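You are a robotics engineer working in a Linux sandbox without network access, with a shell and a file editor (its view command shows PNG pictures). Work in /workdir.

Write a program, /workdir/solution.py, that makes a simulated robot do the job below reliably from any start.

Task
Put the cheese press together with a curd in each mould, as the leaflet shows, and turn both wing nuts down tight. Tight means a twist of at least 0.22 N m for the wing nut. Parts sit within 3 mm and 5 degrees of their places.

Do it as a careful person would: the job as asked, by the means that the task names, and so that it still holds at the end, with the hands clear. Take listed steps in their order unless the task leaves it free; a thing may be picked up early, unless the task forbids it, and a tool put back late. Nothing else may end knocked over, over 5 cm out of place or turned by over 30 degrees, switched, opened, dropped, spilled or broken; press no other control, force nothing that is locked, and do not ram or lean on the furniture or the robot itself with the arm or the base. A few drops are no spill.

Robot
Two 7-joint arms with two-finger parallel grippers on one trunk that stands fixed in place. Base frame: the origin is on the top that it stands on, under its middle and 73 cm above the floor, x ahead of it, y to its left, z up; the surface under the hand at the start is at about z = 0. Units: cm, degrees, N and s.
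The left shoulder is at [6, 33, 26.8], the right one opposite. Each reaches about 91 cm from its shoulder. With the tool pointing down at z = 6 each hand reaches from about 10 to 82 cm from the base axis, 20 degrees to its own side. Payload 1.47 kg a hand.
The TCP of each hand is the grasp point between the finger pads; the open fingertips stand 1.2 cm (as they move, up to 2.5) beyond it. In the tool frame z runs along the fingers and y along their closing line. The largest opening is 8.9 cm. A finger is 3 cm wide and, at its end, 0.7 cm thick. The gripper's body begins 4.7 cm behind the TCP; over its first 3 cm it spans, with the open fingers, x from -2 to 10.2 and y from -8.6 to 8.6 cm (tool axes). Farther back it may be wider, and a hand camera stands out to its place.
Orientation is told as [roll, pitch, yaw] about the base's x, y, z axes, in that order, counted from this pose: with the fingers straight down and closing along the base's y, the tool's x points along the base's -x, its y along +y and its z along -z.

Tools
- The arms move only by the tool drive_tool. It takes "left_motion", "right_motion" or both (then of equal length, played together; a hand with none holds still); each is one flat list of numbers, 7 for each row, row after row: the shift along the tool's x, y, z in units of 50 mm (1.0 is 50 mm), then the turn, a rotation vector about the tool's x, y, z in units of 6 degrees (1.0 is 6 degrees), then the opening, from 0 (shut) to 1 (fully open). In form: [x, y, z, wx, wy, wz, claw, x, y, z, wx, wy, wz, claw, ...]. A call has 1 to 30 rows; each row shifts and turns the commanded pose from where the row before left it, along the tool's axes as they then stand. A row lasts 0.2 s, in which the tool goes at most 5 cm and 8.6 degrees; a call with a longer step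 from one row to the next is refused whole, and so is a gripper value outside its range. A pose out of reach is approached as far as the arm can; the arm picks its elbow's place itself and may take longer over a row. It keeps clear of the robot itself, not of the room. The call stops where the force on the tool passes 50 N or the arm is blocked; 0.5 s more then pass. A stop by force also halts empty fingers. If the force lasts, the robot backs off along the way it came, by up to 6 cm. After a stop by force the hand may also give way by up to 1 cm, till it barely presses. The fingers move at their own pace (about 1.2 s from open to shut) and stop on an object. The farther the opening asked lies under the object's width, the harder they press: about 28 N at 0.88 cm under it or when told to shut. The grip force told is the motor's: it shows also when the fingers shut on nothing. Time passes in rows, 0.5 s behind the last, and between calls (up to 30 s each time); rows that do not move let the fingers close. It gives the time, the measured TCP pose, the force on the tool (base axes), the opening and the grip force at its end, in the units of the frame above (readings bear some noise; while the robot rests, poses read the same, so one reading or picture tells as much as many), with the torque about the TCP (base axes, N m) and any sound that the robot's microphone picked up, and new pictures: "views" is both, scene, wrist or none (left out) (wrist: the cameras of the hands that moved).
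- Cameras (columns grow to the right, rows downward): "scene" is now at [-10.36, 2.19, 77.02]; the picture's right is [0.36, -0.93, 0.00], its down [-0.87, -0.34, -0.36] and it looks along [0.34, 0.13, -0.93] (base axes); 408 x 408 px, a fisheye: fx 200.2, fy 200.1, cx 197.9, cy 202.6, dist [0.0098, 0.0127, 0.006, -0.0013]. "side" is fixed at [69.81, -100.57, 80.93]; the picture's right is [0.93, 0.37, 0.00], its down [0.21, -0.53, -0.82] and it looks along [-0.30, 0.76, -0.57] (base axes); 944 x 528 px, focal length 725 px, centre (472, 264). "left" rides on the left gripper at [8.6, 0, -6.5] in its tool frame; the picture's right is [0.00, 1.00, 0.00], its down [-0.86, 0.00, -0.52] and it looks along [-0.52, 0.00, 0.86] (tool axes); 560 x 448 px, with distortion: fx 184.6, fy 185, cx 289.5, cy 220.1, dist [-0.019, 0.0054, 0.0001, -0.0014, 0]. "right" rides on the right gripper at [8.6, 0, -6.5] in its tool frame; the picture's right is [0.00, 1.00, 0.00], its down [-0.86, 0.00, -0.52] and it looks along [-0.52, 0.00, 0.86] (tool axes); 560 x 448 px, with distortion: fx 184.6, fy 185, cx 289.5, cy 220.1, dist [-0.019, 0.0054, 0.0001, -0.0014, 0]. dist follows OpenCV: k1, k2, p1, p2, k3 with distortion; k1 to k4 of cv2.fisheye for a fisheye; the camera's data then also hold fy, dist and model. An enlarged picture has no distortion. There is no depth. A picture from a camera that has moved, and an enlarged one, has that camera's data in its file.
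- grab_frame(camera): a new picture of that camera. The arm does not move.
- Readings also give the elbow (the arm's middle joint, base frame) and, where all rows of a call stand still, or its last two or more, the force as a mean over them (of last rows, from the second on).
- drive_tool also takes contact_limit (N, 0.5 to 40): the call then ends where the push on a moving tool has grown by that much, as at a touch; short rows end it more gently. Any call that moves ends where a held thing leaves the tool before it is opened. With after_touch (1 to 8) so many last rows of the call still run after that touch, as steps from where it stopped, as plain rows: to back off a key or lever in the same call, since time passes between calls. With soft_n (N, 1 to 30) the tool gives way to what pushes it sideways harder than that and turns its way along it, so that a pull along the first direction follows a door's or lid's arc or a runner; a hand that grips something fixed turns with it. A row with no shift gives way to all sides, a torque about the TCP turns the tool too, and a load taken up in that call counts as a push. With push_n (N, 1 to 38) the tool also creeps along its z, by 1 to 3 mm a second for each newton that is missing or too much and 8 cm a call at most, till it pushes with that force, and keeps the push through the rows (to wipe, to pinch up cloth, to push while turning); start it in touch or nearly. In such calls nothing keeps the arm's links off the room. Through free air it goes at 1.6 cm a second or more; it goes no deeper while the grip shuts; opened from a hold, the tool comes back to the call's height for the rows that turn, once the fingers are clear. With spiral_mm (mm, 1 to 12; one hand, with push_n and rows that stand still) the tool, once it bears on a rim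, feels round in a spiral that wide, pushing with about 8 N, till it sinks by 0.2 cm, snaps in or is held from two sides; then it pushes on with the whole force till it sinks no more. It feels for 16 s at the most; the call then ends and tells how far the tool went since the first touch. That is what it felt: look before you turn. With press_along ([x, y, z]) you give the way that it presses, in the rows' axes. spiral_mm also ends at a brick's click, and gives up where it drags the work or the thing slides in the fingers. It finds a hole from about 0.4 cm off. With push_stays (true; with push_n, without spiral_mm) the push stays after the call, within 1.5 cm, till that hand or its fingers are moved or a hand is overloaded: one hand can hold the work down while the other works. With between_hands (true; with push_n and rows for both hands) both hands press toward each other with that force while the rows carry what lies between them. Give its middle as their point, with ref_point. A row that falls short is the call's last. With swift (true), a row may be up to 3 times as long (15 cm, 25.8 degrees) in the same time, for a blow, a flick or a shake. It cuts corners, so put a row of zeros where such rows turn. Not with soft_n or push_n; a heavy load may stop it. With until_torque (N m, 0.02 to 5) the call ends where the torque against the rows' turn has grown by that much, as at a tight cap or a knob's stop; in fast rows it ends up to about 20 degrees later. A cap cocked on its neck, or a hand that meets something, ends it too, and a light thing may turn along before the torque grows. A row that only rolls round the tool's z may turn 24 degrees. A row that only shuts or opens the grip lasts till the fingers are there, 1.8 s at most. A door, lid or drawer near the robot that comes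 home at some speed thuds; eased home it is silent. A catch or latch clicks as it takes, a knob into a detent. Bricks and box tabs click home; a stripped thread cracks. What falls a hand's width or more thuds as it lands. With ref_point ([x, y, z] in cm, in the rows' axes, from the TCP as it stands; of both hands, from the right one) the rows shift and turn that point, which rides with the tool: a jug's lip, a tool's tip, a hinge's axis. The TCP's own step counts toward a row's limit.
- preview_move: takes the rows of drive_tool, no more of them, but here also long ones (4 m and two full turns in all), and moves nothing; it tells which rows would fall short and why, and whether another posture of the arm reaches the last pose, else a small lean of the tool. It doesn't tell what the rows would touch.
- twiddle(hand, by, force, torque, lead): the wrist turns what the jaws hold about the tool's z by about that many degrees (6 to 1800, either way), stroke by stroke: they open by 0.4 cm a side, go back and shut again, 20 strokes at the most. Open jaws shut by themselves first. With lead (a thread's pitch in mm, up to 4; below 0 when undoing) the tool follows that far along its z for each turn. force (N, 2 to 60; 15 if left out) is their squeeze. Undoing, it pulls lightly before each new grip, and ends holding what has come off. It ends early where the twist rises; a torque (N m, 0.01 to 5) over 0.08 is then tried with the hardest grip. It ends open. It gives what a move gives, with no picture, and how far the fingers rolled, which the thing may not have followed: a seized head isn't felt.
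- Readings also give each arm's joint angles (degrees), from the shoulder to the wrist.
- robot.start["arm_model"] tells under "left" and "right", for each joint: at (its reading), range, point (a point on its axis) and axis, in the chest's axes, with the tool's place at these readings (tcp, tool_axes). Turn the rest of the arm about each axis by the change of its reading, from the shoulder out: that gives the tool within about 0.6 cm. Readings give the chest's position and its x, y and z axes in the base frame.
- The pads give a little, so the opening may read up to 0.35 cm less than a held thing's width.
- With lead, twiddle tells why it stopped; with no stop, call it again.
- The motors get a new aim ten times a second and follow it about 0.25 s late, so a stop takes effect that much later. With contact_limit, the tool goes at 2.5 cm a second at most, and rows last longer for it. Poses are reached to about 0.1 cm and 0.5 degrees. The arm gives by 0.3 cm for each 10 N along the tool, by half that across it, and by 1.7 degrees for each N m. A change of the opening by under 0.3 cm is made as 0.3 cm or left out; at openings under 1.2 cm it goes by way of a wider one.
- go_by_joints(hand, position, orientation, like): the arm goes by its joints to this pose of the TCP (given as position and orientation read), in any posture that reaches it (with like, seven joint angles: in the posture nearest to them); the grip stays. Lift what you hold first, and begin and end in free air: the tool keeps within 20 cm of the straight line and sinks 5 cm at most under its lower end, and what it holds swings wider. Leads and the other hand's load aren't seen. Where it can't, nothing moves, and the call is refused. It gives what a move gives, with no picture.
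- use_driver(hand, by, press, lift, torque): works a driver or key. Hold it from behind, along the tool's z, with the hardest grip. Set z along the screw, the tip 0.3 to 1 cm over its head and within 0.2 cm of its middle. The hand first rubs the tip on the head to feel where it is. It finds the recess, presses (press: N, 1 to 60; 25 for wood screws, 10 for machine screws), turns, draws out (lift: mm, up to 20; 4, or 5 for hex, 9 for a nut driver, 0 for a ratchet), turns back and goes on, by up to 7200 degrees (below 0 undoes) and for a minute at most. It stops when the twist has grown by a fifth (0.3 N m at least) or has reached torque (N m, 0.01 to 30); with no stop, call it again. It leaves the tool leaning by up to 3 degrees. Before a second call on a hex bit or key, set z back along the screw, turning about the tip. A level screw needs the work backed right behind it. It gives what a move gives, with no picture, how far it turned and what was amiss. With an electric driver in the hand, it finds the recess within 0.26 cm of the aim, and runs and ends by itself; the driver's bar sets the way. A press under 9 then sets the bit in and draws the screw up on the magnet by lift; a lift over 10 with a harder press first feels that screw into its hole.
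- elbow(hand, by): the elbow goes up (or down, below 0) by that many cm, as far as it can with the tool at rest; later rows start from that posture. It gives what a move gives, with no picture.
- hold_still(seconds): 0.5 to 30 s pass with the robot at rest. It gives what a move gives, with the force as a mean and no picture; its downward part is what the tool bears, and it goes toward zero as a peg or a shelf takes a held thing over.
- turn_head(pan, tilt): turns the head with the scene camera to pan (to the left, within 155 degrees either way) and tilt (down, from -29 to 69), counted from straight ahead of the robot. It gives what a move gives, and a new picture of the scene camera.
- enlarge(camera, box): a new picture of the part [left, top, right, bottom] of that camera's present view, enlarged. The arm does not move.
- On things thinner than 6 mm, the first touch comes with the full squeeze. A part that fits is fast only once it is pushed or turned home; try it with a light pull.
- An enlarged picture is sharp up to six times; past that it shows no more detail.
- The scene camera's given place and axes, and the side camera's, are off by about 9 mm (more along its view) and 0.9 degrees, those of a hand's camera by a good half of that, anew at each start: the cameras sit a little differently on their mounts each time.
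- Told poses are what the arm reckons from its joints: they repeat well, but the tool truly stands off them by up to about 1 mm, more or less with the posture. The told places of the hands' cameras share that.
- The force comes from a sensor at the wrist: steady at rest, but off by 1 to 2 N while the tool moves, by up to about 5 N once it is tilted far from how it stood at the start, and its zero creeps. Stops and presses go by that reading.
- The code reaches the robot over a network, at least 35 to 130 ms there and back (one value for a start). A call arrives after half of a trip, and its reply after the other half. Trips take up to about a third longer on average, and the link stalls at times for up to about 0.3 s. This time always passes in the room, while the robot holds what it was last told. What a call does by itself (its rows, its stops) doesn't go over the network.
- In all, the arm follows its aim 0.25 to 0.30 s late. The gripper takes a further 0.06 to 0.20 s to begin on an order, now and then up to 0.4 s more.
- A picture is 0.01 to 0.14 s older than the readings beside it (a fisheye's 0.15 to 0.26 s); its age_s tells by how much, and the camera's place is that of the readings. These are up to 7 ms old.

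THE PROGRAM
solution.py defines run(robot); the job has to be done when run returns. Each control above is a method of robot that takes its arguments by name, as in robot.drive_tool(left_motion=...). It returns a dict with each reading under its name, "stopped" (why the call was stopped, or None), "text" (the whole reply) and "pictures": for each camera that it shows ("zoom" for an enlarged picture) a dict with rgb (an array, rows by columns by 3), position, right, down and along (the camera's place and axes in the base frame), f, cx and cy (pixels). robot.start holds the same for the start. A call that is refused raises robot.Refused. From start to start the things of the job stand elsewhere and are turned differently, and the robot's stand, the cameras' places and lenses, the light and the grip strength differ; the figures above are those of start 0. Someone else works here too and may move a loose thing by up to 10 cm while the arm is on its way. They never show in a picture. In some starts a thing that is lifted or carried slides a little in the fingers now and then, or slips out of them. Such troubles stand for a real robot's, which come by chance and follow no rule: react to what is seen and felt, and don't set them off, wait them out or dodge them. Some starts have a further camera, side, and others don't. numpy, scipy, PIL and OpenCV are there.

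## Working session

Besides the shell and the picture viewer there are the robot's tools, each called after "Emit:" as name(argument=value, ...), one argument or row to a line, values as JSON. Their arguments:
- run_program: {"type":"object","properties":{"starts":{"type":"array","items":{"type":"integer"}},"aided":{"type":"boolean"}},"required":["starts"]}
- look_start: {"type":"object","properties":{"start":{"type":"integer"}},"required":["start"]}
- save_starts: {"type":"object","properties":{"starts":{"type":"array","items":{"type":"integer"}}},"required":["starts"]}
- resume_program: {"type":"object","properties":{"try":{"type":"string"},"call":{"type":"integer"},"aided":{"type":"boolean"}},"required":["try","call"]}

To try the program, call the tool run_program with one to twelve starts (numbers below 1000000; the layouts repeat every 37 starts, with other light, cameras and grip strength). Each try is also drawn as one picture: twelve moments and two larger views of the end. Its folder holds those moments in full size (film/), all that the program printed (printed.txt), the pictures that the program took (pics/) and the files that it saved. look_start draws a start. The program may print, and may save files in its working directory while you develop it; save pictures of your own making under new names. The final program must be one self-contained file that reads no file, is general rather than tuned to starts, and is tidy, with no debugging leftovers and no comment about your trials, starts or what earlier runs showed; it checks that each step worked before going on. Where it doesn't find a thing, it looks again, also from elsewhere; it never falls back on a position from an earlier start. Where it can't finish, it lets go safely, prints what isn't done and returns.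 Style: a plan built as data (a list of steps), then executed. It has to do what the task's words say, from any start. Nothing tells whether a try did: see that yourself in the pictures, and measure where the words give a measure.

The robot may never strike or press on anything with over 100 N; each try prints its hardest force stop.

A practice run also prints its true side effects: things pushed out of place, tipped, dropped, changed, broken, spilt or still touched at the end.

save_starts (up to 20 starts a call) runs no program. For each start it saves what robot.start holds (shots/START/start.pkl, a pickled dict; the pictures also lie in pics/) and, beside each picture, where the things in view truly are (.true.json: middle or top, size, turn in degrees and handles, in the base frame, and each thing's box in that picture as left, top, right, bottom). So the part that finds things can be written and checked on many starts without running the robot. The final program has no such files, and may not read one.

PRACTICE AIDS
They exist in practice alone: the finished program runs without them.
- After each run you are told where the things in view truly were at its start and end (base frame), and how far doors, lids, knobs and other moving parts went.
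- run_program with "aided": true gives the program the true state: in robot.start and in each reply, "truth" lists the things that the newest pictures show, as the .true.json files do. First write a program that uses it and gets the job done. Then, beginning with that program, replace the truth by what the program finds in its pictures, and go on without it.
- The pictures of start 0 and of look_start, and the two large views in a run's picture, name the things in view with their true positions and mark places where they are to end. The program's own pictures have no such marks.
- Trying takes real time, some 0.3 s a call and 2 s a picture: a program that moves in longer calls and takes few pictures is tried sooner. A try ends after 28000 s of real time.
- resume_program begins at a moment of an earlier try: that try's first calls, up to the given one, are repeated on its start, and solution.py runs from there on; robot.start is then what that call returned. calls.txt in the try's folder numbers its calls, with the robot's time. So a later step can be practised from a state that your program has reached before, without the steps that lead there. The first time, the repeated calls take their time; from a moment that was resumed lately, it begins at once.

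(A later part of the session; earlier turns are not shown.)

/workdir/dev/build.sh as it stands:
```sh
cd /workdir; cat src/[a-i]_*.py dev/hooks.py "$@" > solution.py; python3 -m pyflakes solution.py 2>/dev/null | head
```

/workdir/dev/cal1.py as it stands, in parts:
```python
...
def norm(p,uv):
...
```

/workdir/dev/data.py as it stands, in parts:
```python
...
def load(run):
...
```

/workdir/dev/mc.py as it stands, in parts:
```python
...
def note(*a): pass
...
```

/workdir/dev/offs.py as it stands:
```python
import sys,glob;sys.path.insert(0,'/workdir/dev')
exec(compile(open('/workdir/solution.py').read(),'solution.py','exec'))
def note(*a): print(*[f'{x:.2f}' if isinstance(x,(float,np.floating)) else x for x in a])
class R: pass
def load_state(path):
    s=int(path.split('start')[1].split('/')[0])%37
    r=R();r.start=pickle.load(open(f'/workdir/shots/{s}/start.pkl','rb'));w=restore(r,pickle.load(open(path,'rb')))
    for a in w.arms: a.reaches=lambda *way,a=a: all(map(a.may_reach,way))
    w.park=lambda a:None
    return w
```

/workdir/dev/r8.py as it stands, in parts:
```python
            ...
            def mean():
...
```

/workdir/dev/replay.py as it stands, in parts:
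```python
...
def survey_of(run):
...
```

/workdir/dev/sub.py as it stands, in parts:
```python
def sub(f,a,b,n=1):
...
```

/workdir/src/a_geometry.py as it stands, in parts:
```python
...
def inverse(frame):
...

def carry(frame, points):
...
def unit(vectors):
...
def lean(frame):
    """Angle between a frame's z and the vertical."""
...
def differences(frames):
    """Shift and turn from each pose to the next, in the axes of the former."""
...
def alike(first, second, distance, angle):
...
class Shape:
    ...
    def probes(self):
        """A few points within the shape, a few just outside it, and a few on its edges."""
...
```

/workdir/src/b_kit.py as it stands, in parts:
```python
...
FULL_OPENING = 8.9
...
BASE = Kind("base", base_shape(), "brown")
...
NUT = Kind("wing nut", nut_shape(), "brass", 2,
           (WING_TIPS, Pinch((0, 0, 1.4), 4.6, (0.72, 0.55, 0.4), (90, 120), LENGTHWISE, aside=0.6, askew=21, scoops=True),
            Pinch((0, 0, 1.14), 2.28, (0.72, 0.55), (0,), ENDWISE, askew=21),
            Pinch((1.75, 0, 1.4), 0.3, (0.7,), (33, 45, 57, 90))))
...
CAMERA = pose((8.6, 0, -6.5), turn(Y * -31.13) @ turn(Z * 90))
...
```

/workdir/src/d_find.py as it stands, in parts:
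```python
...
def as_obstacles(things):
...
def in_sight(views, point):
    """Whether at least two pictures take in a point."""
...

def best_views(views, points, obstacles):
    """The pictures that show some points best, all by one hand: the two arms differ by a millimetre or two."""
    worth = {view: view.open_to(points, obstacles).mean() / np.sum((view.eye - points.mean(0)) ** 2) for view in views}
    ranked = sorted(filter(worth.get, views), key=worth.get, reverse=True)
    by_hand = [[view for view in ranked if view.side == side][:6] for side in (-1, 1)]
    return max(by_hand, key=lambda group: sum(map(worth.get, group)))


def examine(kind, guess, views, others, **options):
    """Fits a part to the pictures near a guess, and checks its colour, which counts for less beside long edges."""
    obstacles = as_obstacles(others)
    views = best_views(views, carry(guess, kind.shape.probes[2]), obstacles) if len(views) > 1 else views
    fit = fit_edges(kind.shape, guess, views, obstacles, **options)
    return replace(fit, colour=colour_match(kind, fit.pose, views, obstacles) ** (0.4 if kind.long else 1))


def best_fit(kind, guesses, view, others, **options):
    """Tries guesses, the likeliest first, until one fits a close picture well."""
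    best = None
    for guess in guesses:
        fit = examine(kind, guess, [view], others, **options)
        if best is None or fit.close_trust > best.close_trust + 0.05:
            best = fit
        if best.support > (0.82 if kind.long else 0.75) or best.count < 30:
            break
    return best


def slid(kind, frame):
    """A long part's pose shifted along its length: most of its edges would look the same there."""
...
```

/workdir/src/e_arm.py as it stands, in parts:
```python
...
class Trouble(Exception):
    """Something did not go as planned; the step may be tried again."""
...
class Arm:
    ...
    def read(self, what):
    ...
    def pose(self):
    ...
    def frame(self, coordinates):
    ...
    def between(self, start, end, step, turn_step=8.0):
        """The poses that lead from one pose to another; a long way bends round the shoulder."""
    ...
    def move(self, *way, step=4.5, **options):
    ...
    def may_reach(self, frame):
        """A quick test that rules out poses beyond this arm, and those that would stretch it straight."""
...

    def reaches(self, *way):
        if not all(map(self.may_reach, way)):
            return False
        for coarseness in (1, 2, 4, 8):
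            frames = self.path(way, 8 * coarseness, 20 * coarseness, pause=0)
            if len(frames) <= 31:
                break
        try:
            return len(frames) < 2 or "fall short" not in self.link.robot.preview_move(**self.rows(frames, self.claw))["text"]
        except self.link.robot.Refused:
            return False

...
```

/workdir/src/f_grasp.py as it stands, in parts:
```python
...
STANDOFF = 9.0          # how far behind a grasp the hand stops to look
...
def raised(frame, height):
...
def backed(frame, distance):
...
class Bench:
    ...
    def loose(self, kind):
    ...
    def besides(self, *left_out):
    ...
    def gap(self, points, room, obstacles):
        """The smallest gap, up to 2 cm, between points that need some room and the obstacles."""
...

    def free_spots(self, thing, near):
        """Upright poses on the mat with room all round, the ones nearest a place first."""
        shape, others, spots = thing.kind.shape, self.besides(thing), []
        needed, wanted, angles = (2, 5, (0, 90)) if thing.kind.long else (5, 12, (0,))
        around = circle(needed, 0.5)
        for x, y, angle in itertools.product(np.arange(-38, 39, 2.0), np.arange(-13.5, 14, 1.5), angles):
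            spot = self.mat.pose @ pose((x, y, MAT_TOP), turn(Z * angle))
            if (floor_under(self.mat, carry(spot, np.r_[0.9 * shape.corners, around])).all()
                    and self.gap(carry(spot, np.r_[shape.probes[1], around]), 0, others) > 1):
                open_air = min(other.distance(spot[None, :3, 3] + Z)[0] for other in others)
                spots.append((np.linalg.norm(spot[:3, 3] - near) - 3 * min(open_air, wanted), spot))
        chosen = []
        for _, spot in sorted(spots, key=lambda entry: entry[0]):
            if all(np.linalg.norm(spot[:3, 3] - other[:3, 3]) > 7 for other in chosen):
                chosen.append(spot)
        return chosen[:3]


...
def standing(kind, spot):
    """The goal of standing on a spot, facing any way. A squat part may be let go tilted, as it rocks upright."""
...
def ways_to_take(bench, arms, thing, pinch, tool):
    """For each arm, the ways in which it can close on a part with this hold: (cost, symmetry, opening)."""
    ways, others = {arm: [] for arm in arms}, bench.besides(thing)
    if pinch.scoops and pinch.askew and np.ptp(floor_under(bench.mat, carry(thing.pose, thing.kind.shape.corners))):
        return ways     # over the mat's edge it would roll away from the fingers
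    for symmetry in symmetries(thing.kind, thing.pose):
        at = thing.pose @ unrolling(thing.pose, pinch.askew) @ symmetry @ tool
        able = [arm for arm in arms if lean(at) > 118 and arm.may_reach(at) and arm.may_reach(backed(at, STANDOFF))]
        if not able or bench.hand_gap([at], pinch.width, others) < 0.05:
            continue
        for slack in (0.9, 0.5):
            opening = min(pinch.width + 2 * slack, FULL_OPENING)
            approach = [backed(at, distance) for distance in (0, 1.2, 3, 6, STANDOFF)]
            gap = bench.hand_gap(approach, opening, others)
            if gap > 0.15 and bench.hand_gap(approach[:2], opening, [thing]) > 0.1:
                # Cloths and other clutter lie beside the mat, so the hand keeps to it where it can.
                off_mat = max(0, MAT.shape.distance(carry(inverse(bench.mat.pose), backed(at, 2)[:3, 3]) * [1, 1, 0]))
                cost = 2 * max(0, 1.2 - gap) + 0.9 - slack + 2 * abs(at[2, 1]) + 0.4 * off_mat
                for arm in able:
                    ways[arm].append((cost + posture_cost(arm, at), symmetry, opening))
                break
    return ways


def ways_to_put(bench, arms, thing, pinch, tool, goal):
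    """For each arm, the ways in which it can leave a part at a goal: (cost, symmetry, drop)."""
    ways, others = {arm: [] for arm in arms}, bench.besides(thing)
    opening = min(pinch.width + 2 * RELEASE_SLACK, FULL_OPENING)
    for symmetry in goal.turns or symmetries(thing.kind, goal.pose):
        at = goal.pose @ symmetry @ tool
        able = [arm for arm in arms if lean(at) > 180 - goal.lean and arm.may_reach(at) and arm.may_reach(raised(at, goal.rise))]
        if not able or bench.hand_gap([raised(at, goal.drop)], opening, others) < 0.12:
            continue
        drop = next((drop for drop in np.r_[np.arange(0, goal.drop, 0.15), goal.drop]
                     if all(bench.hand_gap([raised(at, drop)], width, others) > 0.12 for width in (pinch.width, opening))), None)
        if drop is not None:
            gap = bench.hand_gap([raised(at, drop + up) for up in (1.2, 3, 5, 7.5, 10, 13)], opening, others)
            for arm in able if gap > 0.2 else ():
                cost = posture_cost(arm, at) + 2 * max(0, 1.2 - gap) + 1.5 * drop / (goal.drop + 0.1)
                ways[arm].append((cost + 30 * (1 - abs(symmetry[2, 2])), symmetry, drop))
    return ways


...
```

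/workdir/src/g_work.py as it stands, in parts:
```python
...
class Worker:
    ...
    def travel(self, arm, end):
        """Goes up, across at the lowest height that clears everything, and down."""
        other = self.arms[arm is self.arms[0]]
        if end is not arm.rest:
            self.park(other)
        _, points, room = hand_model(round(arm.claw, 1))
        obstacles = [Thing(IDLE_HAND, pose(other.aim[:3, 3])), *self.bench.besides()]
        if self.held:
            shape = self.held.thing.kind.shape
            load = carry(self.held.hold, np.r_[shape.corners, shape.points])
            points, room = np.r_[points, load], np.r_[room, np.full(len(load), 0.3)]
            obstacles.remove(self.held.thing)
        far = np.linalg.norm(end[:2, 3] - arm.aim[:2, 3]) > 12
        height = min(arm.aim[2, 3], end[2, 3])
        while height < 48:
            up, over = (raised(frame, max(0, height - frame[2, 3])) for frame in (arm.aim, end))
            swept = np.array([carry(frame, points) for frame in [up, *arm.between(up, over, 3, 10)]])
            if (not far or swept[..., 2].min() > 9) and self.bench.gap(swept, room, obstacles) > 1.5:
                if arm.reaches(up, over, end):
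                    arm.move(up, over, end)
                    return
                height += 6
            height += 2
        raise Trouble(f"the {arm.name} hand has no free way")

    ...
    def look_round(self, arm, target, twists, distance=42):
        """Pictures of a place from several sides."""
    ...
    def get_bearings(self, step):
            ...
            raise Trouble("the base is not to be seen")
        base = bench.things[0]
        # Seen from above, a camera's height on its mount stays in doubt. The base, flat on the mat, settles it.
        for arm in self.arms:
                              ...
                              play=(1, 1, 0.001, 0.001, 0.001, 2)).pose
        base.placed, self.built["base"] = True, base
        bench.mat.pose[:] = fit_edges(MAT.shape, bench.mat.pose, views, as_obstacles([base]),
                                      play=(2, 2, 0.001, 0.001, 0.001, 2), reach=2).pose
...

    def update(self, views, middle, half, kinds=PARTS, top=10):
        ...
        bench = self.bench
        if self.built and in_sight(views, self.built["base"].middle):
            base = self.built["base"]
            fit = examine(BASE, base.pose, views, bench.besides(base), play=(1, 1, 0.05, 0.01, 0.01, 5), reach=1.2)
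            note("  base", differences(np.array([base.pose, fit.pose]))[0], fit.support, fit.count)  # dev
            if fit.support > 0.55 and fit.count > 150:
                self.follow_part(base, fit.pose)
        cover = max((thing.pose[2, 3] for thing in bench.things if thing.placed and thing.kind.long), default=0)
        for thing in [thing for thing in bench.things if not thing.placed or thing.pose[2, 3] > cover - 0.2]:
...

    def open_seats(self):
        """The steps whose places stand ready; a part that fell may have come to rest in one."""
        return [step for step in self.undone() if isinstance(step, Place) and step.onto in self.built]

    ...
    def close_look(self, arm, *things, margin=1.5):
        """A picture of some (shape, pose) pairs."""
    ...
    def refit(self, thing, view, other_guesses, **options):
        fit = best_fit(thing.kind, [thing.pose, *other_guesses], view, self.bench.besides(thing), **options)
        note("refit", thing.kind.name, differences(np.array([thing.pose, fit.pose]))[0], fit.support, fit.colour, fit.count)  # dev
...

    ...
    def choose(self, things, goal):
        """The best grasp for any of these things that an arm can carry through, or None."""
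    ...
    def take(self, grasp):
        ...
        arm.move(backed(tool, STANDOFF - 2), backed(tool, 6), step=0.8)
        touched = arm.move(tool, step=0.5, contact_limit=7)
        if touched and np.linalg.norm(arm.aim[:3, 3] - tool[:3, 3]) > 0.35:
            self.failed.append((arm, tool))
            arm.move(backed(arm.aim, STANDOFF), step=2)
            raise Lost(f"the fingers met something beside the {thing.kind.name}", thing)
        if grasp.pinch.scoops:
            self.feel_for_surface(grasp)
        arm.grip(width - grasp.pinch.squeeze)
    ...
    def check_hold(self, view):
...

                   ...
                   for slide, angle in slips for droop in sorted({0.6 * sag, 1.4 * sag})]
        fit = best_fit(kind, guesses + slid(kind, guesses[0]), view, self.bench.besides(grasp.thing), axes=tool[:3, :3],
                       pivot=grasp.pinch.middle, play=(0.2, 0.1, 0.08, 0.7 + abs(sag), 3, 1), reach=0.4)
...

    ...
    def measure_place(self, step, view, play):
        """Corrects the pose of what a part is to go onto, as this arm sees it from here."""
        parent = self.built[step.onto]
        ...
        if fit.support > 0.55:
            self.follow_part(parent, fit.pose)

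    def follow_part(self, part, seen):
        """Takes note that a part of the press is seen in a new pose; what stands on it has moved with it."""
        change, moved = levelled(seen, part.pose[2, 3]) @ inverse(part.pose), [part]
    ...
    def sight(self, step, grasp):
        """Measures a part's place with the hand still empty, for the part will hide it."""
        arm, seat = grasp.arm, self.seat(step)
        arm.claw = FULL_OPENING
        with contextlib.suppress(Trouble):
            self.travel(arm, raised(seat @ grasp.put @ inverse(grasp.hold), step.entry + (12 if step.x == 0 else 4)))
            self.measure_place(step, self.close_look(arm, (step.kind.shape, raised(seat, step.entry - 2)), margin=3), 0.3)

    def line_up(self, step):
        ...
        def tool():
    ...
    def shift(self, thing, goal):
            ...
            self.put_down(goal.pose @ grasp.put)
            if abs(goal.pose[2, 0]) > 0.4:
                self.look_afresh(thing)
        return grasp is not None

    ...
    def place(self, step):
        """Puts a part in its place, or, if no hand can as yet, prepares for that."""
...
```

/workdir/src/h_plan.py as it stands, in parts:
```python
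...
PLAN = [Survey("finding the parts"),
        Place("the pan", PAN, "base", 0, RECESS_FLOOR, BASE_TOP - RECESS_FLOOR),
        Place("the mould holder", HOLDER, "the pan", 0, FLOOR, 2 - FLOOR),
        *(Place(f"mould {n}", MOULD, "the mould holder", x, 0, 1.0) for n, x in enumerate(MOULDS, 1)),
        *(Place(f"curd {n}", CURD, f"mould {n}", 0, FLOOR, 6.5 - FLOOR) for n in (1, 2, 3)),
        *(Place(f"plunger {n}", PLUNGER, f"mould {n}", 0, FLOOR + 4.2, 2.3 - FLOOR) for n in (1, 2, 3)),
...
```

```bash
cd /workdir; cat > /tmp/t6.py <<'E'
exec(open('/workdir/dev/offs.py').read())
C={**pickle.load(open('/tmp/cal_042.pkl','rb')),**pickle.load(open('/tmp/cal_038.pkl','rb'))}
NAME={'pan':'pan','mould holder':'holder','mould':'cheese mould','plunger':'plunger','guide bar':'guide','press bar':'press bar','spacer':'spacer','curd':'curd','washer':'washer'}
E=collections.defaultdict(list);per=collections.defaultdict(list)
for (run,side),cs in C.items():
    try: R=pickle.load(open(f'runs/{run}/rec.pkl','rb'))
    except Exception: continue
    for r in R:
        if r['side']!=side or r['kind'] not in NAME or r['tag'] not in('loose','held','judged'): continue
        T=[np.array(t['centre']) for t in r['truth'] if NAME[r['kind']] in t['name']];T=[t for t in T if np.linalg.norm(t-r['mid'])<0.8]
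        if not T: continue
        cam=r['tool']@CAMERA;loc=carry(inverse(cam@r['corr']),r['mid'])
        for k,c in cs.items():
            F=cam@c;p=carry(F,loc);ray=p-F[:3,3]
            e=p-T[0];q=F[:3,3]+ray*(r['mid'][2]-F[2,3])/ray[2]
            E[r['tag'],k].append((q-T[0])[:2]);per[run,side,k].append((q-T[0])[:2])
for k in sorted(E,key=str): v=np.linalg.norm(E[k],axis=1);print(k,len(v),'rms %.3f'%np.sqrt((v**2).mean()),np.percentile(v,[50,90,99]).round(3))
for (run,side),cs in C.items():
    if per[run,side,'old']: print(run,side,len(per[run,side,'old']),[round(float(np.sqrt((np.array(per[run,side,k])**2).sum(1).mean())),2) for k in cs],end=' | ')
E
python3 /tmp/t6.py
```

```text
('held', 'old') 794 rms 0.179 [0.15 0.25 0.49]
('held', 0.03) 794 rms 0.172 [0.14 0.24 0.44]
('held', 0.1) 794 rms 0.175 [0.14 0.25 0.48]
('held', 1) 794 rms 0.195 [0.14 0.28 0.58]
('judged', 'old') 359 rms 0.162 [0.14 0.23 0.34]
('judged', 0.03) 359 rms 0.157 [0.14 0.22 0.29]
('judged', 0.1) 359 rms 0.152 [0.13 0.21 0.33]
('judged', 1) 359 rms 0.156 [0.13 0.21 0.42]
('loose', 'old') 475 rms 0.164 [0.14 0.22 0.45]
('loose', 0.03) 475 rms 0.158 [0.13 0.22 0.45]
('loose', 0.1) 475 rms 0.160 [0.13 0.22 0.41]
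('loose', 1) 475 rms 0.171 [0.13 0.23 0.49]
042_start15 1 41 [0.3, 0.3, 0.28, 0.27] | 042_start15 -1 42 [0.18, 0.19, 0.27, 0.36] | 042_start19 1 36 [0.21, 0.18, 0.18, 0.26] | 042_start19 -1 49 [0.23, 0.22, 0.19, 0.16] | 042_start21 1 39 [0.15, 0.18, 0.19, 0.2] | 042_start21 -1 34 [0.09, 0.1, 0.12, 0.13] | 042_start24 1 39 [0.13, 0.12, 0.15, 0.2] | 042_start24 -1 40 [0.15, 0.15, 0.15, 0.15] | 042_start28 1 29 [0.11, 0.1, 0.1, 0.1] | 042_start28 -1 42 [0.15, 0.16, 0.17, 0.18] | 042_start29 1 30 [0.32, 0.27, 0.18, 0.15] | 042_start29 -1 45 [0.16, 0.14, 0.11, 0.09] | 042_start32 1 31 [0.12, 0.11, 0.12, 0.14] | 042_start32 -1 43 [0.15, 0.15, 0.19, 0.22] | 042_start33 1 30 [0.13, 0.12, 0.12, 0.13] | 042_start33 -1 42 [0.15, 0.15, 0.15, 0.16] | 042_start34 1 12 [0.38, 0.36, 0.34, 0.38] | 042_start34 -1 4 [0.09, 0.09, 0.12, 0.14] | 042_start35 1 21 [0.18, 0.17, 0.16, 0.16] | 042_start35 -1 51 [0.15, 0.13, 0.12, 0.12] | 042_start36 1 37 [0.17, 0.18, 0.18, 0.18] | 042_start36 -1 40 [0.2, 0.2, 0.18, 0.16] | 042_start6 1 32 [0.15, 0.13, 0.1, 0.1] | 042_start6 -1 45 [0.13, 0.14, 0.14, 0.14] | 038_start13 1 20 [0.12, 0.11, 0.09, 0.08] | 038_start13 -1 46 [0.12, 0.12, 0.12, 0.12] | 038_start17 1 30 [0.12, 0.12, 0.15, 0.16] | 038_start17 -1 38 [0.17, 0.15, 0.14, 0.13] | 038_start18 1 20 [0.16, 0.14, 0.13, 0.12] | 038_start18 -1 50 [0.14, 0.13, 0.12, 0.12] | 038_start19 1 33 [0.28, 0.24, 0.22, 0.27] | 038_start19 -1 46 [0.2, 0.19, 0.18, 0.17] | 038_start21 1 32 [0.14, 0.15, 0.18, 0.19] | 038_start21 -1 33 [0.09, 0.1, 0.11, 0.11] | 038_start22 1 24 [0.17, 0.21, 0.23, 0.24] | 038_start22 -1 40 [0.1, 0.1, 0.11, 0.11] | 038_start23 1 32 [0.14, 0.14, 0.12, 0.11] | 038_start23 -1 34 [0.08, 0.1, 0.13, 0.15] | 038_start24 1 25 [0.2, 0.17, 0.16, 0.16] | 038_start24 -1 31 [0.13, 0.13, 0.14, 0.14]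 | 038_start25 1 32 [0.23, 0.21, 0.28, 0.37] | 038_start25 -1 36 [0.14, 0.13, 0.13, 0.12] | 038_start26 1 32 [0.13, 0.12, 0.09, 0.08] | 038_start26 -1 32 [0.1, 0.11, 0.18, 0.22] | 038_start29 1 16 [0.28, 0.28, 0.3, 0.31] | 038_start29 -1 40 [0.14, 0.14, 0.1, 0.08] | 038_start6 1 16 [0.13, 0.14, 0.16, 0.17] | 038_start6 -1 36 [0.17, 0.16, 0.15, 0.16] | 
```

```bash
cd /workdir; for r in 042_start24 042_start19 038_start19; do echo == $r; grep -B4 -A9 "fingers met" runs/$r/out.txt | grep -v "  detect\|recheck\| seat \|=====" | sed 's/  */ /g' | cut -c1-185 | head -42; done
```

```text
== 042_start24
 133.6 #88 grasp left pan 0.67 [25.91 15.02 4.1 0. 0. 74.97] [ 42.09 -34.92 6.2 -0. 0. 124.82] [ 0. -4.85 3.1 ] 2.10 0.00
 138.7 #92 refit base [-0.12 -0.08 0.02 -0. 0. -0.09] 0.95 0.97 240
 144.2 #96 refit pan [-0.1 0.08 -0.02 0. -0. -0.14] 0.91 1.00 181
 146.1 #98 stop stopped in row 13 (left hand): the force on the tool changed by as muc
 151.0 #99 TROUBLE the fingers met something beside the pan 
 172.0 #116 things [('pan', [26.1, 39.7, 2.0], 0), ('mould holder', [39.0, 39.6, 2.7], 0), ('guide bar', [15.1, 10.8, 0.7], 0), ('press bar', [48.7, 4.5, 1.9], 0), ('mould', [18.8, -23.
 172.0 #117 grasp left pan 0.39 [ 25.84 14.94 4.1 -0. 0. -104.88] [ 41.96 -34.85 6.2 -0. 0. -55.34] [0. 4.85 3.1 ] 2.10 0.00
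 181.1 #122 refit base [-0.14 0.02 -0.01 -0. -0. -0.03] 0.97 0.95 241
 186.4 #126 refit pan [ 0.04 0. 0.04 0. -0. -0.17] 0.94 0.99 178
 188.3 #128 stop stopped in row 13 (left hand): the force on the tool changed by as muc
 193.1 #129 TROUBLE the fingers met something beside the pan 
 210.4 #146 things [('pan', [26.1, 39.6, 2.0], 0), ('guide bar', [15.1, 10.8, 0.7], 0), ('press bar', [48.7, 4.5, 1.9], 0), ('mould', [18.8, -23.8, 4.0], 20), ('mould', [23.6, -9.9, 4.3
 210.4 #147 grasp left mould holder 0.34 [ 31.93 15.82 2.84 0. -0. -15.69] [ 33.86 14.9 2.84 0. -0. -14.77] [0. 0. 1.84] 8.90 0.00
 218.3 #151 refit mould holder [ 0.02 0.09 0.15 0. 0. -0.19] 0.95 0.97 274
 225.4 #154 gripped False 7.76 26.5 [ 0.6 -0.2 0.1] [0.07 0.09 0. ]
 228.8 #158 hold [-0.06 -0.01 -0.14 0.18 0.01 0.14] 0.81 0.94 227 7.76 26.9
== 042_start19
 789.6 #535 grasp left guide bar 1.84 [ 35.13 -72.78 2.66 -0. 0. -18.97] [ 41.28 -44.37 14.21 -0. 0. -45.8 ] [0. 0. 2.66] 5.00 0.00
 793.6 #539 refit base [-0.02 -0.03 0. -0. -0. 0.12] 0.91 0.81 217
 797.6 #543 refit guide bar [-0.03 -0.06 0.03 0. 0. 0.33] 0.96 0.93 172
 799.9 #545 stop stopped in row 13 (left hand): the force on the tool changed by as muc
 805.1 #546 TROUBLE the fingers met something beside the guide bar 
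 840.2 #566 base [ 0.28 0.09 -0.04 -0. -0. -0.11] 0.85 988
--
1010.5 #683 grasp left washer 1.49 [ 44.85 8.34 3.6 0. -0. -36.31] [ 52.07 -55.65 19.7 -0. 0. 25.52] [0. 0. 2.6] 4.60 0.15
1015.7 #687 refit base [ 0.05 0.03 0. 0. -0. 0.05] 0.85 0.82 28
1021.6 #691 refit washer [-0.03 -0.02 0. 0. -0. 0. ] 0.94 0.98 55
1024.6 #693 stop stopped in row 13 (left hand): the force on the tool changed by as muc
1030.5 #694 TROUBLE the fingers met something beside the washer 
1050.5 #711 things [('wing nut', [46.3, -24.8, 1.9], 88), ('wing nut', [51.7, -40.0, 0.9], 90), ('washer', [50.4, 39.5, 1.2], 0)]
1050.5 #712 grasp left washer 1.52 [ 44.88 8.32 3.6 0. -0. -66.29] [ 52.14 -55.65 19.7 -0. 0. -4.44] [0. 0. 2.6] 4.60 0.15
1058.7 #716 refit base [ 0.03 0.07 -0. -0. -0. -0.08] 0.88 0.82 50
1063.8 #720 refit washer [-0.04 -0.04 -0. 0. -0. 0. ] 0.95 0.99 55
1066.0 #722 stop stopped in row 13 (left hand): the force on the tool changed by as muc
1071.2 #723 TROUBLE the fingers met something beside the washer 
1090.5 #740 things [('wing nut', [46.3, -24.8, 1.9], 88), ('wing nut', [51.7, -40.0, 0.9], 90), ('washer', [50.4, 39.5, 1.2], 0)]
1090.5 #741 grasp left washer 0.70 [44.85 8.34 3.6 0. 0. -6.31] [34.39 1.86 3.6 0. -0. -1.74] [0. 0. 2.6] 4.60 0.00
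1097.8 #745 refit washer [ 0.01 -0.02 -0. -0. 0. 0. ] 0.94 0.98 55
1105.2 #748 gripped False 2.6 27.0 [ 0.8 -0.1 0.1] [ 0. 0.11 -0.02]
1109.2 #752 hold [-0.38 -0.07 -0.05 -0.01 0.17 0. ] 0.93 0.86 46 2.6 27.0
1112.1 #756 hold [-0.01 -0. 0. 0.01 -0.08 0. ] 0.95 0.88 46 2.6 27.4
1113.5 #758 stop stopped in row 12 (left hand): the force on the tool changed by as muc
== 038_start19
 795.1 #496 grasp left guide bar 1.72 [ 35.54 -72.55 2.64 0. -0. -18.98] [ 41.34 -44.38 14.19 0. -0. -45.71] [0. 0. 2.64] 5.00 0.00
 798.8 #500 refit base [-0.05 -0.1 0.02 -0. 0. 0.09] 0.88 0.81 258
 802.6 #504 refit guide bar [-0.29 -0.15 0.03 -0. -0. 0.15] 0.96 0.88 176
 804.9 #506 stop stopped in row 13 (left hand): the force on the tool changed by as muc
 810.1 #507 TROUBLE the fingers met something beside the guide bar 
 845.1 #527 base [ 0.29 0.1 -0.02 -0. -0. -0.26] 0.81 1020
```

```bash
cd /workdir; cat dev/sub.py; cat dev/r13.py; python3 - <<'E'
exec(open('dev/sub.py').read())
sub('d_find.py','''def best_fit(kind, guesses, view, others, **options):
    """Tries guesses, the likeliest first, until one fits a close picture well."""
    best = None
    for guess in guesses:
        fit = examine(kind, guess, [view], others, **options)
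''','''def best_fit(kind, guesses, views, others, **options):
    """Tries guesses, the likeliest first, until one fits the same pictures well."""
    best, views = None, best_views(views, kind, guesses[0], others)
    for guess in guesses:
        fit = examine(kind, guess, views, others, **options)
''')
sub('d_find.py','''def best_views(views, points, obstacles):
    """The pictures that show some points best, all by one hand: the two arms differ by a millimetre or two."""
''','''def best_views(views, kind, frame, others):
    """The pictures that show a part best, all by one hand: the two arms differ by a millimetre or two."""
    if len(views) < 2:
        return views
    points, obstacles = carry(frame, kind.shape.probes[2]), as_obstacles(others)
''')
sub('d_find.py','''    obstacles = as_obstacles(others)
    views = best_views(views, carry(guess, kind.shape.probes[2]), obstacles) if len(views) > 1 else views
''','''    views, obstacles = best_views(views, kind, guess, others), as_obstacles(others)
''')
sub('g_work.py','[thing.pose, *other_guesses], view, self','[thing.pose, *other_guesses], [view], self')
sub('g_work.py','slid(kind, guesses[0]), view, self','slid(kind, guesses[0]), [view], self')
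sub('g_work.py','''        base = bench.things[0]
''','''        base = self.built["base"] = bench.things[0]
        base.placed = True
        self.check_base(views)
''')
sub('g_work.py','''        base.placed, self.built["base"] = True, base
''','')
sub('g_work.py','''        if self.built and in_sight(views, self.built["base"].middle):
            base = self.built["base"]
            fit = examine(BASE, base.pose, views, bench.besides(base), play=(1, 1, 0.05, 0.01, 0.01, 5), reach=1.2)
            note("  base", differences(np.array([base.pose, fit.pose]))[0], fit.support, fit.count)  # dev
            if fit.support > 0.55 and fit.count > 150:
                self.follow_part(base, fit.pose)
''','''        if self.built:
            self.check_base(views)
''')
sub('g_work.py','''    def open_seats(self):
''','''    def check_base(self, views):
        """Corrects the base's pose, in case it was pushed. If it is gone while still bare, the work begins anew."""
        base = self.built["base"]
        if not in_sight(views, base.middle):
            return
        bare = sum(thing.placed for thing in self.bench.things) == 1
        guesses = [base.pose, *slid(BASE, base.pose) * bare]
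        fit = best_fit(BASE, guesses, views, self.bench.besides(base), play=(1, 1, 0.05, 0.01, 0.01, 5), reach=1.2)
        note("  base", differences(np.array([base.pose, fit.pose]))[0], fit.support, fit.count)  # dev
        if fit.count > 150 and fit.support > 0.55:
            self.follow_part(base, fit.pose)
        elif fit.count > 150 and fit.support < 0.4 and bare:
            self.built = {}
            raise Trouble("the base is no longer where it was")

    def open_seats(self):
''')
sub('g_work.py','''        """Corrects the pose of what a part is to go onto, as this arm sees it from here."""''','''        """Corrects the pose of what a part is to go onto, as this arm sees it from here. Returns how well it fits."""''')
sub('g_work.py','''            self.follow_part(parent, fit.pose)

''','''            self.follow_part(parent, fit.pose)
        return fit.support

''')
sub('g_work.py','''        """Measures a part's place with the hand still empty, for the part will hide it."""
        arm, seat = grasp.arm, self.seat(step)
        arm.claw = FULL_OPENING
        with contextlib.suppress(Trouble):
            self.travel(arm, raised(seat @ grasp.put @ inverse(grasp.hold), step.entry + (12 if step.x == 0 else 4)))
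            self.measure_place(step, self.close_look(arm, (step.kind.shape, raised(seat, step.entry - 2)), margin=3), 0.3)
''','''        """Measures a part's place with the hand still empty, for the part will hide it; in doubt, the whole base too."""
        arm = grasp.arm
        arm.claw = FULL_OPENING
        for in_doubt in (False, True):
            if in_doubt:
                self.check_base(self.look_round(arm, self.built["base"].middle, (-130, -45, 45, 130)))
            mouth = raised(self.seat(step), step.entry)
            try:
                self.travel(arm, raised(mouth @ grasp.put @ inverse(grasp.hold), 12 if step.x == 0 else 4))
            except Trouble:
                return
            if self.measure_place(step, self.close_look(arm, (step.kind.shape, raised(mouth, -2)), margin=3), 0.3) > 0.75:
                return
''')
sub('g_work.py','''            if abs(goal.pose[2, 0]) > 0.4:
''','''            if lean(goal.pose @ grasp.put) > 10 and thing.kind is NUT:
''')
sub('g_work.py','''        touched = arm.move(tool, step=0.5, contact_limit=7)
        if touched and np.linalg.norm(arm.aim[:3, 3] - tool[:3, 3]) > 0.35:
''','''        touched = arm.move(tool, step=0.5, contact_limit=7)
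        if touched: note("met", arm.aim[:3, 3] - tool[:3, 3], arm.read("force"), arm.read("moment"), self.link.reply["stopped"])  # dev
        if touched and alike(arm.aim, tool, 1.2, 5):
            touched = arm.move(tool, step=0.1, contact_limit=4)
            note("crept", touched, arm.aim[:3, 3] - tool[:3, 3], arm.read("force"), arm.read("moment"))  # dev
        if touched and not alike(arm.aim, tool, 0.35, 5):
''')
sub('e_arm.py','''    def reaches(self, *way):
''','''    def forearm(self, frame):
        """Points along the wrist and the forearm, and the room that they need, for the arm picks its elbow's place."""
        along = frame[:3, 2]
        flange = frame[:3, 3] - 24.7 * along
        inward = unit(self.shoulder + 10 * Z - flange)
        wrist = flange + 7.6 * unit(inward - along * (inward @ along))
        return wrist + np.outer((0, 7, 14, 21), inward), np.array([4.5, 4, 3.5, 3.5]) + 3.5 * np.hypot(*along[:2])

    def reaches(self, *way):
''')
sub('f_grasp.py','''    def free_spots(self, thing, near):
''','''    def arm_clears(self, arm, *frames):
        """Whether the wrist and the forearm behind a leaning hand keep clear of the press."""
        press = [thing for thing in self.things if thing.placed]
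        return all(self.gap(*arm.forearm(frame), press) > 0 for frame in frames if lean(frame) < 165)

    def free_spots(self, thing, near):
''')
sub('f_grasp.py','''        able = [arm for arm in arms if lean(at) > 118 and arm.may_reach(at) and arm.may_reach(backed(at, STANDOFF))]
''','''        able = [arm for arm in arms if lean(at) > 118 and bench.allows(arm, at, backed(at, STANDOFF))]
''')
sub('f_grasp.py','''        able = [arm for arm in arms if lean(at) > 180 - goal.lean and arm.may_reach(at) and arm.may_reach(raised(at, goal.rise))]
''','''        able = [arm for arm in arms if lean(at) > 180 - goal.lean and bench.allows(arm, at, raised(at, goal.rise))]
''')
sub('f_grasp.py','''    def free_spots(self, thing, near):
''','''    def allows(self, arm, *frames):
        return all(map(arm.may_reach, frames)) and self.arm_clears(arm, *frames)

    def free_spots(self, thing, near):
''')
sub('g_work.py','''            swept = np.array([carry(frame, points) for frame in [up, *arm.between(up, over, 3, 10)]])
            if (not far or swept[..., 2].min() > 9) and self.bench.gap(swept, room, obstacles) > 1.5:
''','''            across = [up, *arm.between(up, over, 3, 10)]
            swept = np.array([carry(frame, points) for frame in across])
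            if ((not far or swept[..., 2].min() > 9) and self.bench.gap(swept, room, obstacles) > 1.5
                    and self.bench.arm_clears(arm, *across)):
''')
E
grep -n "def alike" -A6 src/a_geometry.py; cat dev/mc.py; bash dev/build.sh dev/r11.py
```

```text
def sub(f,a,b,n=1):
    f='/workdir/src/'+f if '/' not in f else f
    s=open(f).read();assert s.count(a)>=1,(f,a);open(f,'w').write(s.replace(a,b,n))
# resume and do only a few steps
_r=run
def run(robot):
    global Worker
    w=begin(robot);Worker=lambda *a:w
    k=PLAN.index(w.undone()[0]);PLAN[k+STEPS:]=[]
    _run(robot);note('RESULT',[s.name for s in w.undone()][:1],'real',time.time()-_T0)
STEPS=2
81:def alike(first, second, distance, angle):
82-    miss = differences(np.array([first, second]))[0]
83-    return np.linalg.norm(miss[:3]) < distance and np.linalg.norm(miss[3:]) < angle
84-
85-
86-class Convex:
87-    """The convex hull of some corners, less some convex holes."""
exec(open('/workdir/dev/offs.py').read())
def note(*a): pass
rng=np.random.default_rng(int(sys.argv[2]) if len(sys.argv)>2 else 0)
CL={'mould':(3,[(90,0),(180,0)]),'curd':(7,[(90,0)]),'plunger':(10,[(106.5,0)]),'spacer':(12,[(90,0)]),'washer':(16,[(0,0),(90,0)]),'guide bar':(13,[(90,0)]),'press bar':(14,[(90,0)]),'wing nut':(18,[(90,18),(122,0),(180,0)]),'mould holder':(1,[(90,0),(180,0)]),'pan':(0,[(180,0)])}
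for name in sys.argv[1].split(','):
  i,poses=CL[name];step=PLAN[i+1]
  for tilt,roll in poses:
    res=[];t0=time.time()
    for k in range(10):
        run=['025_start2','025_start15','025_start1'][k%3]
        w=load_state(f'/workdir/runs/{run}/state_{i:02d}.pkl');b=w.bench;th=b.loose(step.kind)[0]
        b.things=[t for t in b.things if t is th or t.kind is not th.kind or t.placed]
        while 1:
            p=b.mat.pose[:3,3]+[rng.uniform(-21,15),rng.uniform(-47,47),0]
            f=pose(p,turn(Z*rng.uniform(0,360))@turn(X*tilt)@turn(Z*roll))@pose(-th.kind.shape.middle)
            C=carry(f,th.kind.shape.corners);fl=floor_under(b.mat,C)
            if fl.min()!=fl.max(): continue
            f=raised(f,fl[0]-C[:,2].min())
            if b.gap(carry(f,np.r_[th.kind.shape.corners,th.kind.shape.probes[0]]),0,b.besides(th))>0.3: break
        th.pose=f;m0=th.middle-b.mat.pose[:3,3];log=''
        def shift(thing,goal):
            g=w.choose([thing],goal)
            if g:
                globals()['log']+='s' if lean(goal.pose)<45 else f'l{g.drop:.2f}_'
                sp=goal.pose@g.put;thing.pose=sp if lean(sp)>45 else levelled(sp,MAT_TOP)
                if thing.kind is NUT and 45<lean(sp): thing.pose=on_its_side(NUT,pose((*thing.middle[:2],1)),heading(sp[:3,2]),18)
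            return g is not None
        def nudge(thing,goal):
            global log
            ways=sorted(pushes(b,w.arms,thing,goal),key=lambda e:e[0])
            if ways:
                _,arm,s,e=ways[0];thing.pose=pose((e-s)[:3,3]-0.75*unit((e-s)[:3,3]))@thing.pose;log+='p'
                if thing.kind is NUT and lean(thing.pose)>170: thing.pose=on_its_side(NUT,pose((*thing.middle[:2],thing.middle[2]-1.14)),heading((e-s)[:3,3])+180,18)
            return bool(ways)
        w.shift=shift;w.nudge=nudge;w.look_afresh=lambda t:None;seat=w.seat(step);goal=Goal(seat,step.entry+HOVER,step.kind.drop,3 if step.kind is NUT else 62,final=True)
        try:
            for n in range(7):
                if w.choose([th],goal): log+=str(n);break
                w.rearrange([th],goal)
            else: log+='LOOP'
        except Trouble as t: log+=f'FAIL{n}({m0[0]:.0f},{m0[1]:.0f};{heading(f[:3,2]):.0f};gap{b.gap(carry(f,th.kind.shape.corners),0,b.besides(th)):.1f})'
        res.append(log)
    print(name,tilt,roll,' '.join(res),round(time.time()-t0),flush=True)
```

```bash
cd /workdir; cat > /tmp/t7.py <<'E'
exec(open('/workdir/dev/replay.py').read())
w,V=survey_of('042_start34');b=w.bench;b.things=[w.built['base']]
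t=time.time();w.check_base(V);print(w.built['base'].pose[:3,3],time.time()-t)
w=load_state('/workdir/runs/042_start19/state_r941.pkl');b=w.bench;a=w.arms[1]
for c in ([40.55,2.4,3.44,-60,-.12,-92.28],[40.06,-.27,3.44,-60,0,-92],[40,-8,3.44,-60,0,-92],[40,2,3.44,60,0,92]):
    f=a.frame(np.array(c));print(b.gap(*a.forearm(f),[t for t in b.things if t.placed]))
th=b.loose(NUT)[0];t=time.time()
for spot in b.free_spots(th,(w.seat(PLAN[20])[:3,3]+3*th.middle)/4): w.choose([th],standing(NUT,spot))
print(time.time()-t)
E
python3 /tmp/t7.py; (timeout 550 python3 dev/mc.py "wing nut,washer" 1 > /tmp/a.txt &  timeout 550 python3 dev/mc.py "spacer,mould,plunger,curd" 1 > /tmp/b.txt; wait); cat /tmp/a.txt /tmp/b.txt
```

```text
  base [ 4.61 -0.   -0.02  0.   -0.    0.01] 0.90 2073
[35.49  3.98  1.  ] 2.4505794048309326
-4.624105863174867
-4.999353900152173
-0.6190047548388566
2.0
wing nut 90 18 s1 l0.00_s2 FAIL0(-20,24;104;gap2.0) s1 s1 s1 l0.00_s2 s1 s1 s1 41
wing nut 122 0 pl0.15_s3 FAIL0(-19,13;-143;gap2.0) l0.15_s2 l0.15_s2 l0.15_s2 pl0.15_s3 l0.15_s2 pppFAIL3(-13,13;-160;gap2.0) l0.15_s2 l0.15_s2 135
wing nut 180 0 ps2 ps2 ps2 ps2 ps2 ps2 pl0.00_s3 ps2 ps2 ps2 170
washer 0 0 0 0 0 0 0 0 0 0 0 0 3
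washer 90 0 pppppppLOOP pppppppLOOP pppppppLOOP pppppppLOOP pppppppLOOP pppppppLOOP ppFAIL2(-18,44;104;gap2.0) pppppppLOOP pppppppLOOP FAIL0(5,-21;-42;gap2.0) 42
spacer 90 0 0 0 0 0 0 0 0 0 0 0 16
mould 90 0 l0.00_1 s1 l0.00_1 p1 l0.00_1 0 0 l0.00_1 0 s1 25
mould 180 0 l0.60_1 l0.00_1 l0.00_1 FAIL0(-20,-41;-103;gap1.0) pppl0.00_4 pl0.00_2 pl0.60_2 pl0.00_2 pppppppLOOP l0.00_1 105
plunger 106.5 0 0 ps2 s1 0 0 s1 ps2 l0.00_1 0 pl0.00_2 47
curd 90 0 0 0 0 0 0 s1 0 0 0 0 23Traceback (most recent call last):
  File "/tmp/t7.py", line 8, in <module>
    for spot in b.free_spots(th,(w.seat(PLAN[20])[:3,3]+3*th.middle)/4): w.choose([th],standing(NUT,spot))
                                 ~~~~~~^^^^^^^^^^
  File "solution.py", line 1698, in seat
    return self.built[step.onto].pose @ pose((step.x, 0, step.z))
                      ^^^^^^^^^
AttributeError: 'RunDown' object has no attribute 'onto'
```

```bash
cd /workdir; sed 's/^rng=/Bench.arm_clears=lambda *a:True\nrng=/' dev/mc.py > /tmp/mc_old.py; (timeout 550 python3 /tmp/mc_old.py "wing nut" 1 > /tmp/a.txt &  timeout 550 python3 /tmp/mc_old.py "spacer,mould,plunger,curd" 1 > /tmp/b.txt; wait); cat /tmp/a.txt /tmp/b.txt
```

```text
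wing nut 90 18 s1 l0.00_s2 FAIL0(-20,24;104;gap2.0) s1 s1 s1 l0.00_s2 s1 s1 s1 38
wing nut 122 0 pl0.15_s3 FAIL0(-19,13;-143;gap2.0) l0.15_s2 l0.15_s2 l0.15_s2 pl0.15_s3 l0.15_s2 l0.15_s2 l0.15_s2 l0.15_s2 84
wing nut 180 0 ps2 ps2 ps2 ps2 ps2 ps2 pl0.00_s3 ps2 ps2 ps2 165
spacer 90 0 0 0 0 0 0 0 0 0 0 0 16
mould 90 0 l0.00_1 s1 l0.00_1 p1 l0.00_1 0 0 l0.00_1 0 s1 25
mould 180 0 l0.60_1 l0.00_1 l0.00_1 FAIL0(-20,-41;-103;gap1.0) pppl0.00_4 l0.60_1 pl0.60_2 pl0.00_2 ppl0.60_3 l0.00_1 88
plunger 106.5 0 0 ps2 s1 0 0 s1 ps2 l0.00_1 0 pl0.00_2 52
curd 90 0 0 0 0 0 0 s1 0 0 0 0 24
```

```bash
cd /workdir; python3 - <<'E'
exec(open('dev/sub.py').read())
sub('e_arm.py','np.array([4.5, 4, 3.5, 3.5])','np.array([3.5, 3, 2.5, 2.5])')
E
sed 's/^STEPS=2/STEPS=3/' dev/r13.py > dev/r15.py; bash dev/build.sh dev/r15.py
```

```text
(no output)
```

Emit:
run_program(
  starts=[24,34],
  aided=true,
)

```text
start 24: the program ran to its end; ended at 208 s after 142 calls; force stops 0; side effects: none; picture: runs/043_start24/film.png
truly, at the start (base frame, cm): blue whey pan middle [26.0, 39.5, 2.0], turned -90.0 degrees; mould holder middle [38.8, 39.5, 2.7], turned -90.0 degrees; cheese mould middle [23.5, -9.8, 4.3], turned -14.0 degrees; curd round middle [33.2, -13.0, 3.1], turned -90.0 degrees; wooden plunger middle [41.5, -13.0, 4.6], turned -90.0 degrees; cheese mould middle [18.7, -23.7, 4.0], turned 74.0 degrees; curd round middle [33.2, -21.5, 3.1], turned -90.0 degrees; wooden plunger middle [41.1, -19.7, 4.6], turned -91.0 degrees; cheese mould middle [20.8, -32.8, 4.3], turned 137.0 degrees; curd round middle [33.6, -28.7, 3.1], turned -93.0 degrees; wooden plunger middle [42.2, -32.0, 4.6], turned -139.0 degrees; pale guide bar middle [15.0, 10.6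, 0.7], turned -96.0 degrees; dark press bar middle [48.6, 4.6, 1.9], turned -88.0 degrees; red spacer middle [45.8, 37.6, 5.0], turned -8.0 degrees; thick washer middle [48.0, 48.0, 2.1], turned -90.0 degrees; red spacer middle [44.9, 24.1, 5.0], turned -31.0 degrees
truly, at the end (base frame, cm): blue whey pan middle [35.6, 9.1, 4.1], turned -90.0 degrees; mould holder middle [35.4, 9.0, 5.2], turned -90.0 degrees; cheese mould middle [23.5, -9.8, 4.3], turned -14.0 degrees; curd round middle [33.2, -13.0, 3.1], turned -90.0 degrees; wooden plunger middle [41.5, -13.0, 4.6], turned -90.0 degrees; cheese mould middle [18.6, -23.7, 4.0], turned 74.0 degrees; curd round middle [33.2, -21.5, 3.1], turned -90.0 degrees; wooden plunger middle [41.1, -19.7, 4.6], turned -91.0 degrees; cheese mould middle [20.8, -32.8, 4.3], turned 137.0 degrees; curd round middle [33.6, -28.7, 3.1], turned -93.0 degrees; wooden plunger middle [42.2, -32.0, 4.6], turned -139.0 degrees; pale guide bar middle [15.0, 10.6, 0.7], turned -96.0 degrees; dark press bar middle [48.6, 4.6, 1.9], turned -88.0 degrees; red spacer middle [45.8, 37.6, 5.0], turned -8.0 degrees; thick washer middle [48.0, 48.0, 2.1], turned -90.0 degrees; red spacer middle [44.9, 24.1, 5.0], turned -31.0 degrees
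The press is put together and both wing nuts are tight.

start 34: the program ran to its end; ended at 228 s after 144 calls; force stops 0; side effects: none; picture: runs/043_start34/film.png
truly, at the start (base frame, cm): blue whey pan middle [26.0, 34.5, 2.0], turned -90.0 degrees; mould holder middle [38.8, 34.5, 2.7], turned -90.0 degrees; cheese mould middle [15.6, -9.0, 3.3], turned -17.0 degrees; curd round middle [34.2, -17.0, 3.1], turned 7.0 degrees; wooden plunger middle [42.7, -17.9, 4.6], turned 74.0 degrees; cheese mould middle [24.5, -26.5, 4.3], turned -90.0 degrees; curd round middle [33.2, -26.5, 3.1], turned -90.0 degrees; wooden plunger middle [41.5, -26.5, 4.6], turned -90.0 degrees; cheese mould middle [20.5, -37.5, 4.3], turned 109.0 degrees; curd round middle [33.2, -35.0, 3.1], turned -90.0 degrees; wooden plunger middle [40.3, -34.4, 4.6], turned 38.0 degrees; pale guide bar middle [23.5, 4.0, 1.7], turned -90.0 degrees; dark press bar middle [47.5, 4.0, 1.9], turned -90.0 degrees; red spacer middle [48.0, 31.0, 5.0], turned -90.0 degrees; thick washer middle [48.0, 43.0, 2.1], turned -90.0 degrees; red spacer middle [48.0, 25.5, 5.0], turned -90.0 degrees
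truly, at the end (base frame, cm): blue whey pan middle [35.5, 4.1, 4.1], turned -90.0 degrees; mould holder middle [35.5, 4.2, 5.2], turned -90.0 degrees; cheese mould middle [15.6, -9.0, 3.3], turned -17.0 degrees; curd round middle [34.2, -17.0, 3.1], turned 7.0 degrees; wooden plunger middle [42.7, -17.9, 4.6], turned 74.0 degrees; cheese mould middle [24.5, -26.5, 4.3], turned -90.0 degrees; curd round middle [33.2, -26.5, 3.1], turned -90.0 degrees; wooden plunger middle [41.5, -26.5, 4.6], turned -90.0 degrees; cheese mould middle [20.5, -37.5, 4.3], turned 109.0 degrees; curd round middle [33.2, -35.0, 3.1], turned -90.0 degrees; wooden plunger middle [40.3, -34.4, 4.6], turned 38.0 degrees; pale guide bar middle [23.5, 4.0, 1.7], turned -90.0 degrees; dark press bar middle [47.5, 4.0, 1.9], turned -90.0 degrees; red spacer middle [48.0, 31.0, 5.0], turned -90.0 degrees; thick washer middle [48.0, 43.0, 2.1], turned -90.0 degrees; red spacer middle [48.0, 25.5, 5.0], turned -90.0 degrees
The press is put together and both wing nuts are tight.
```

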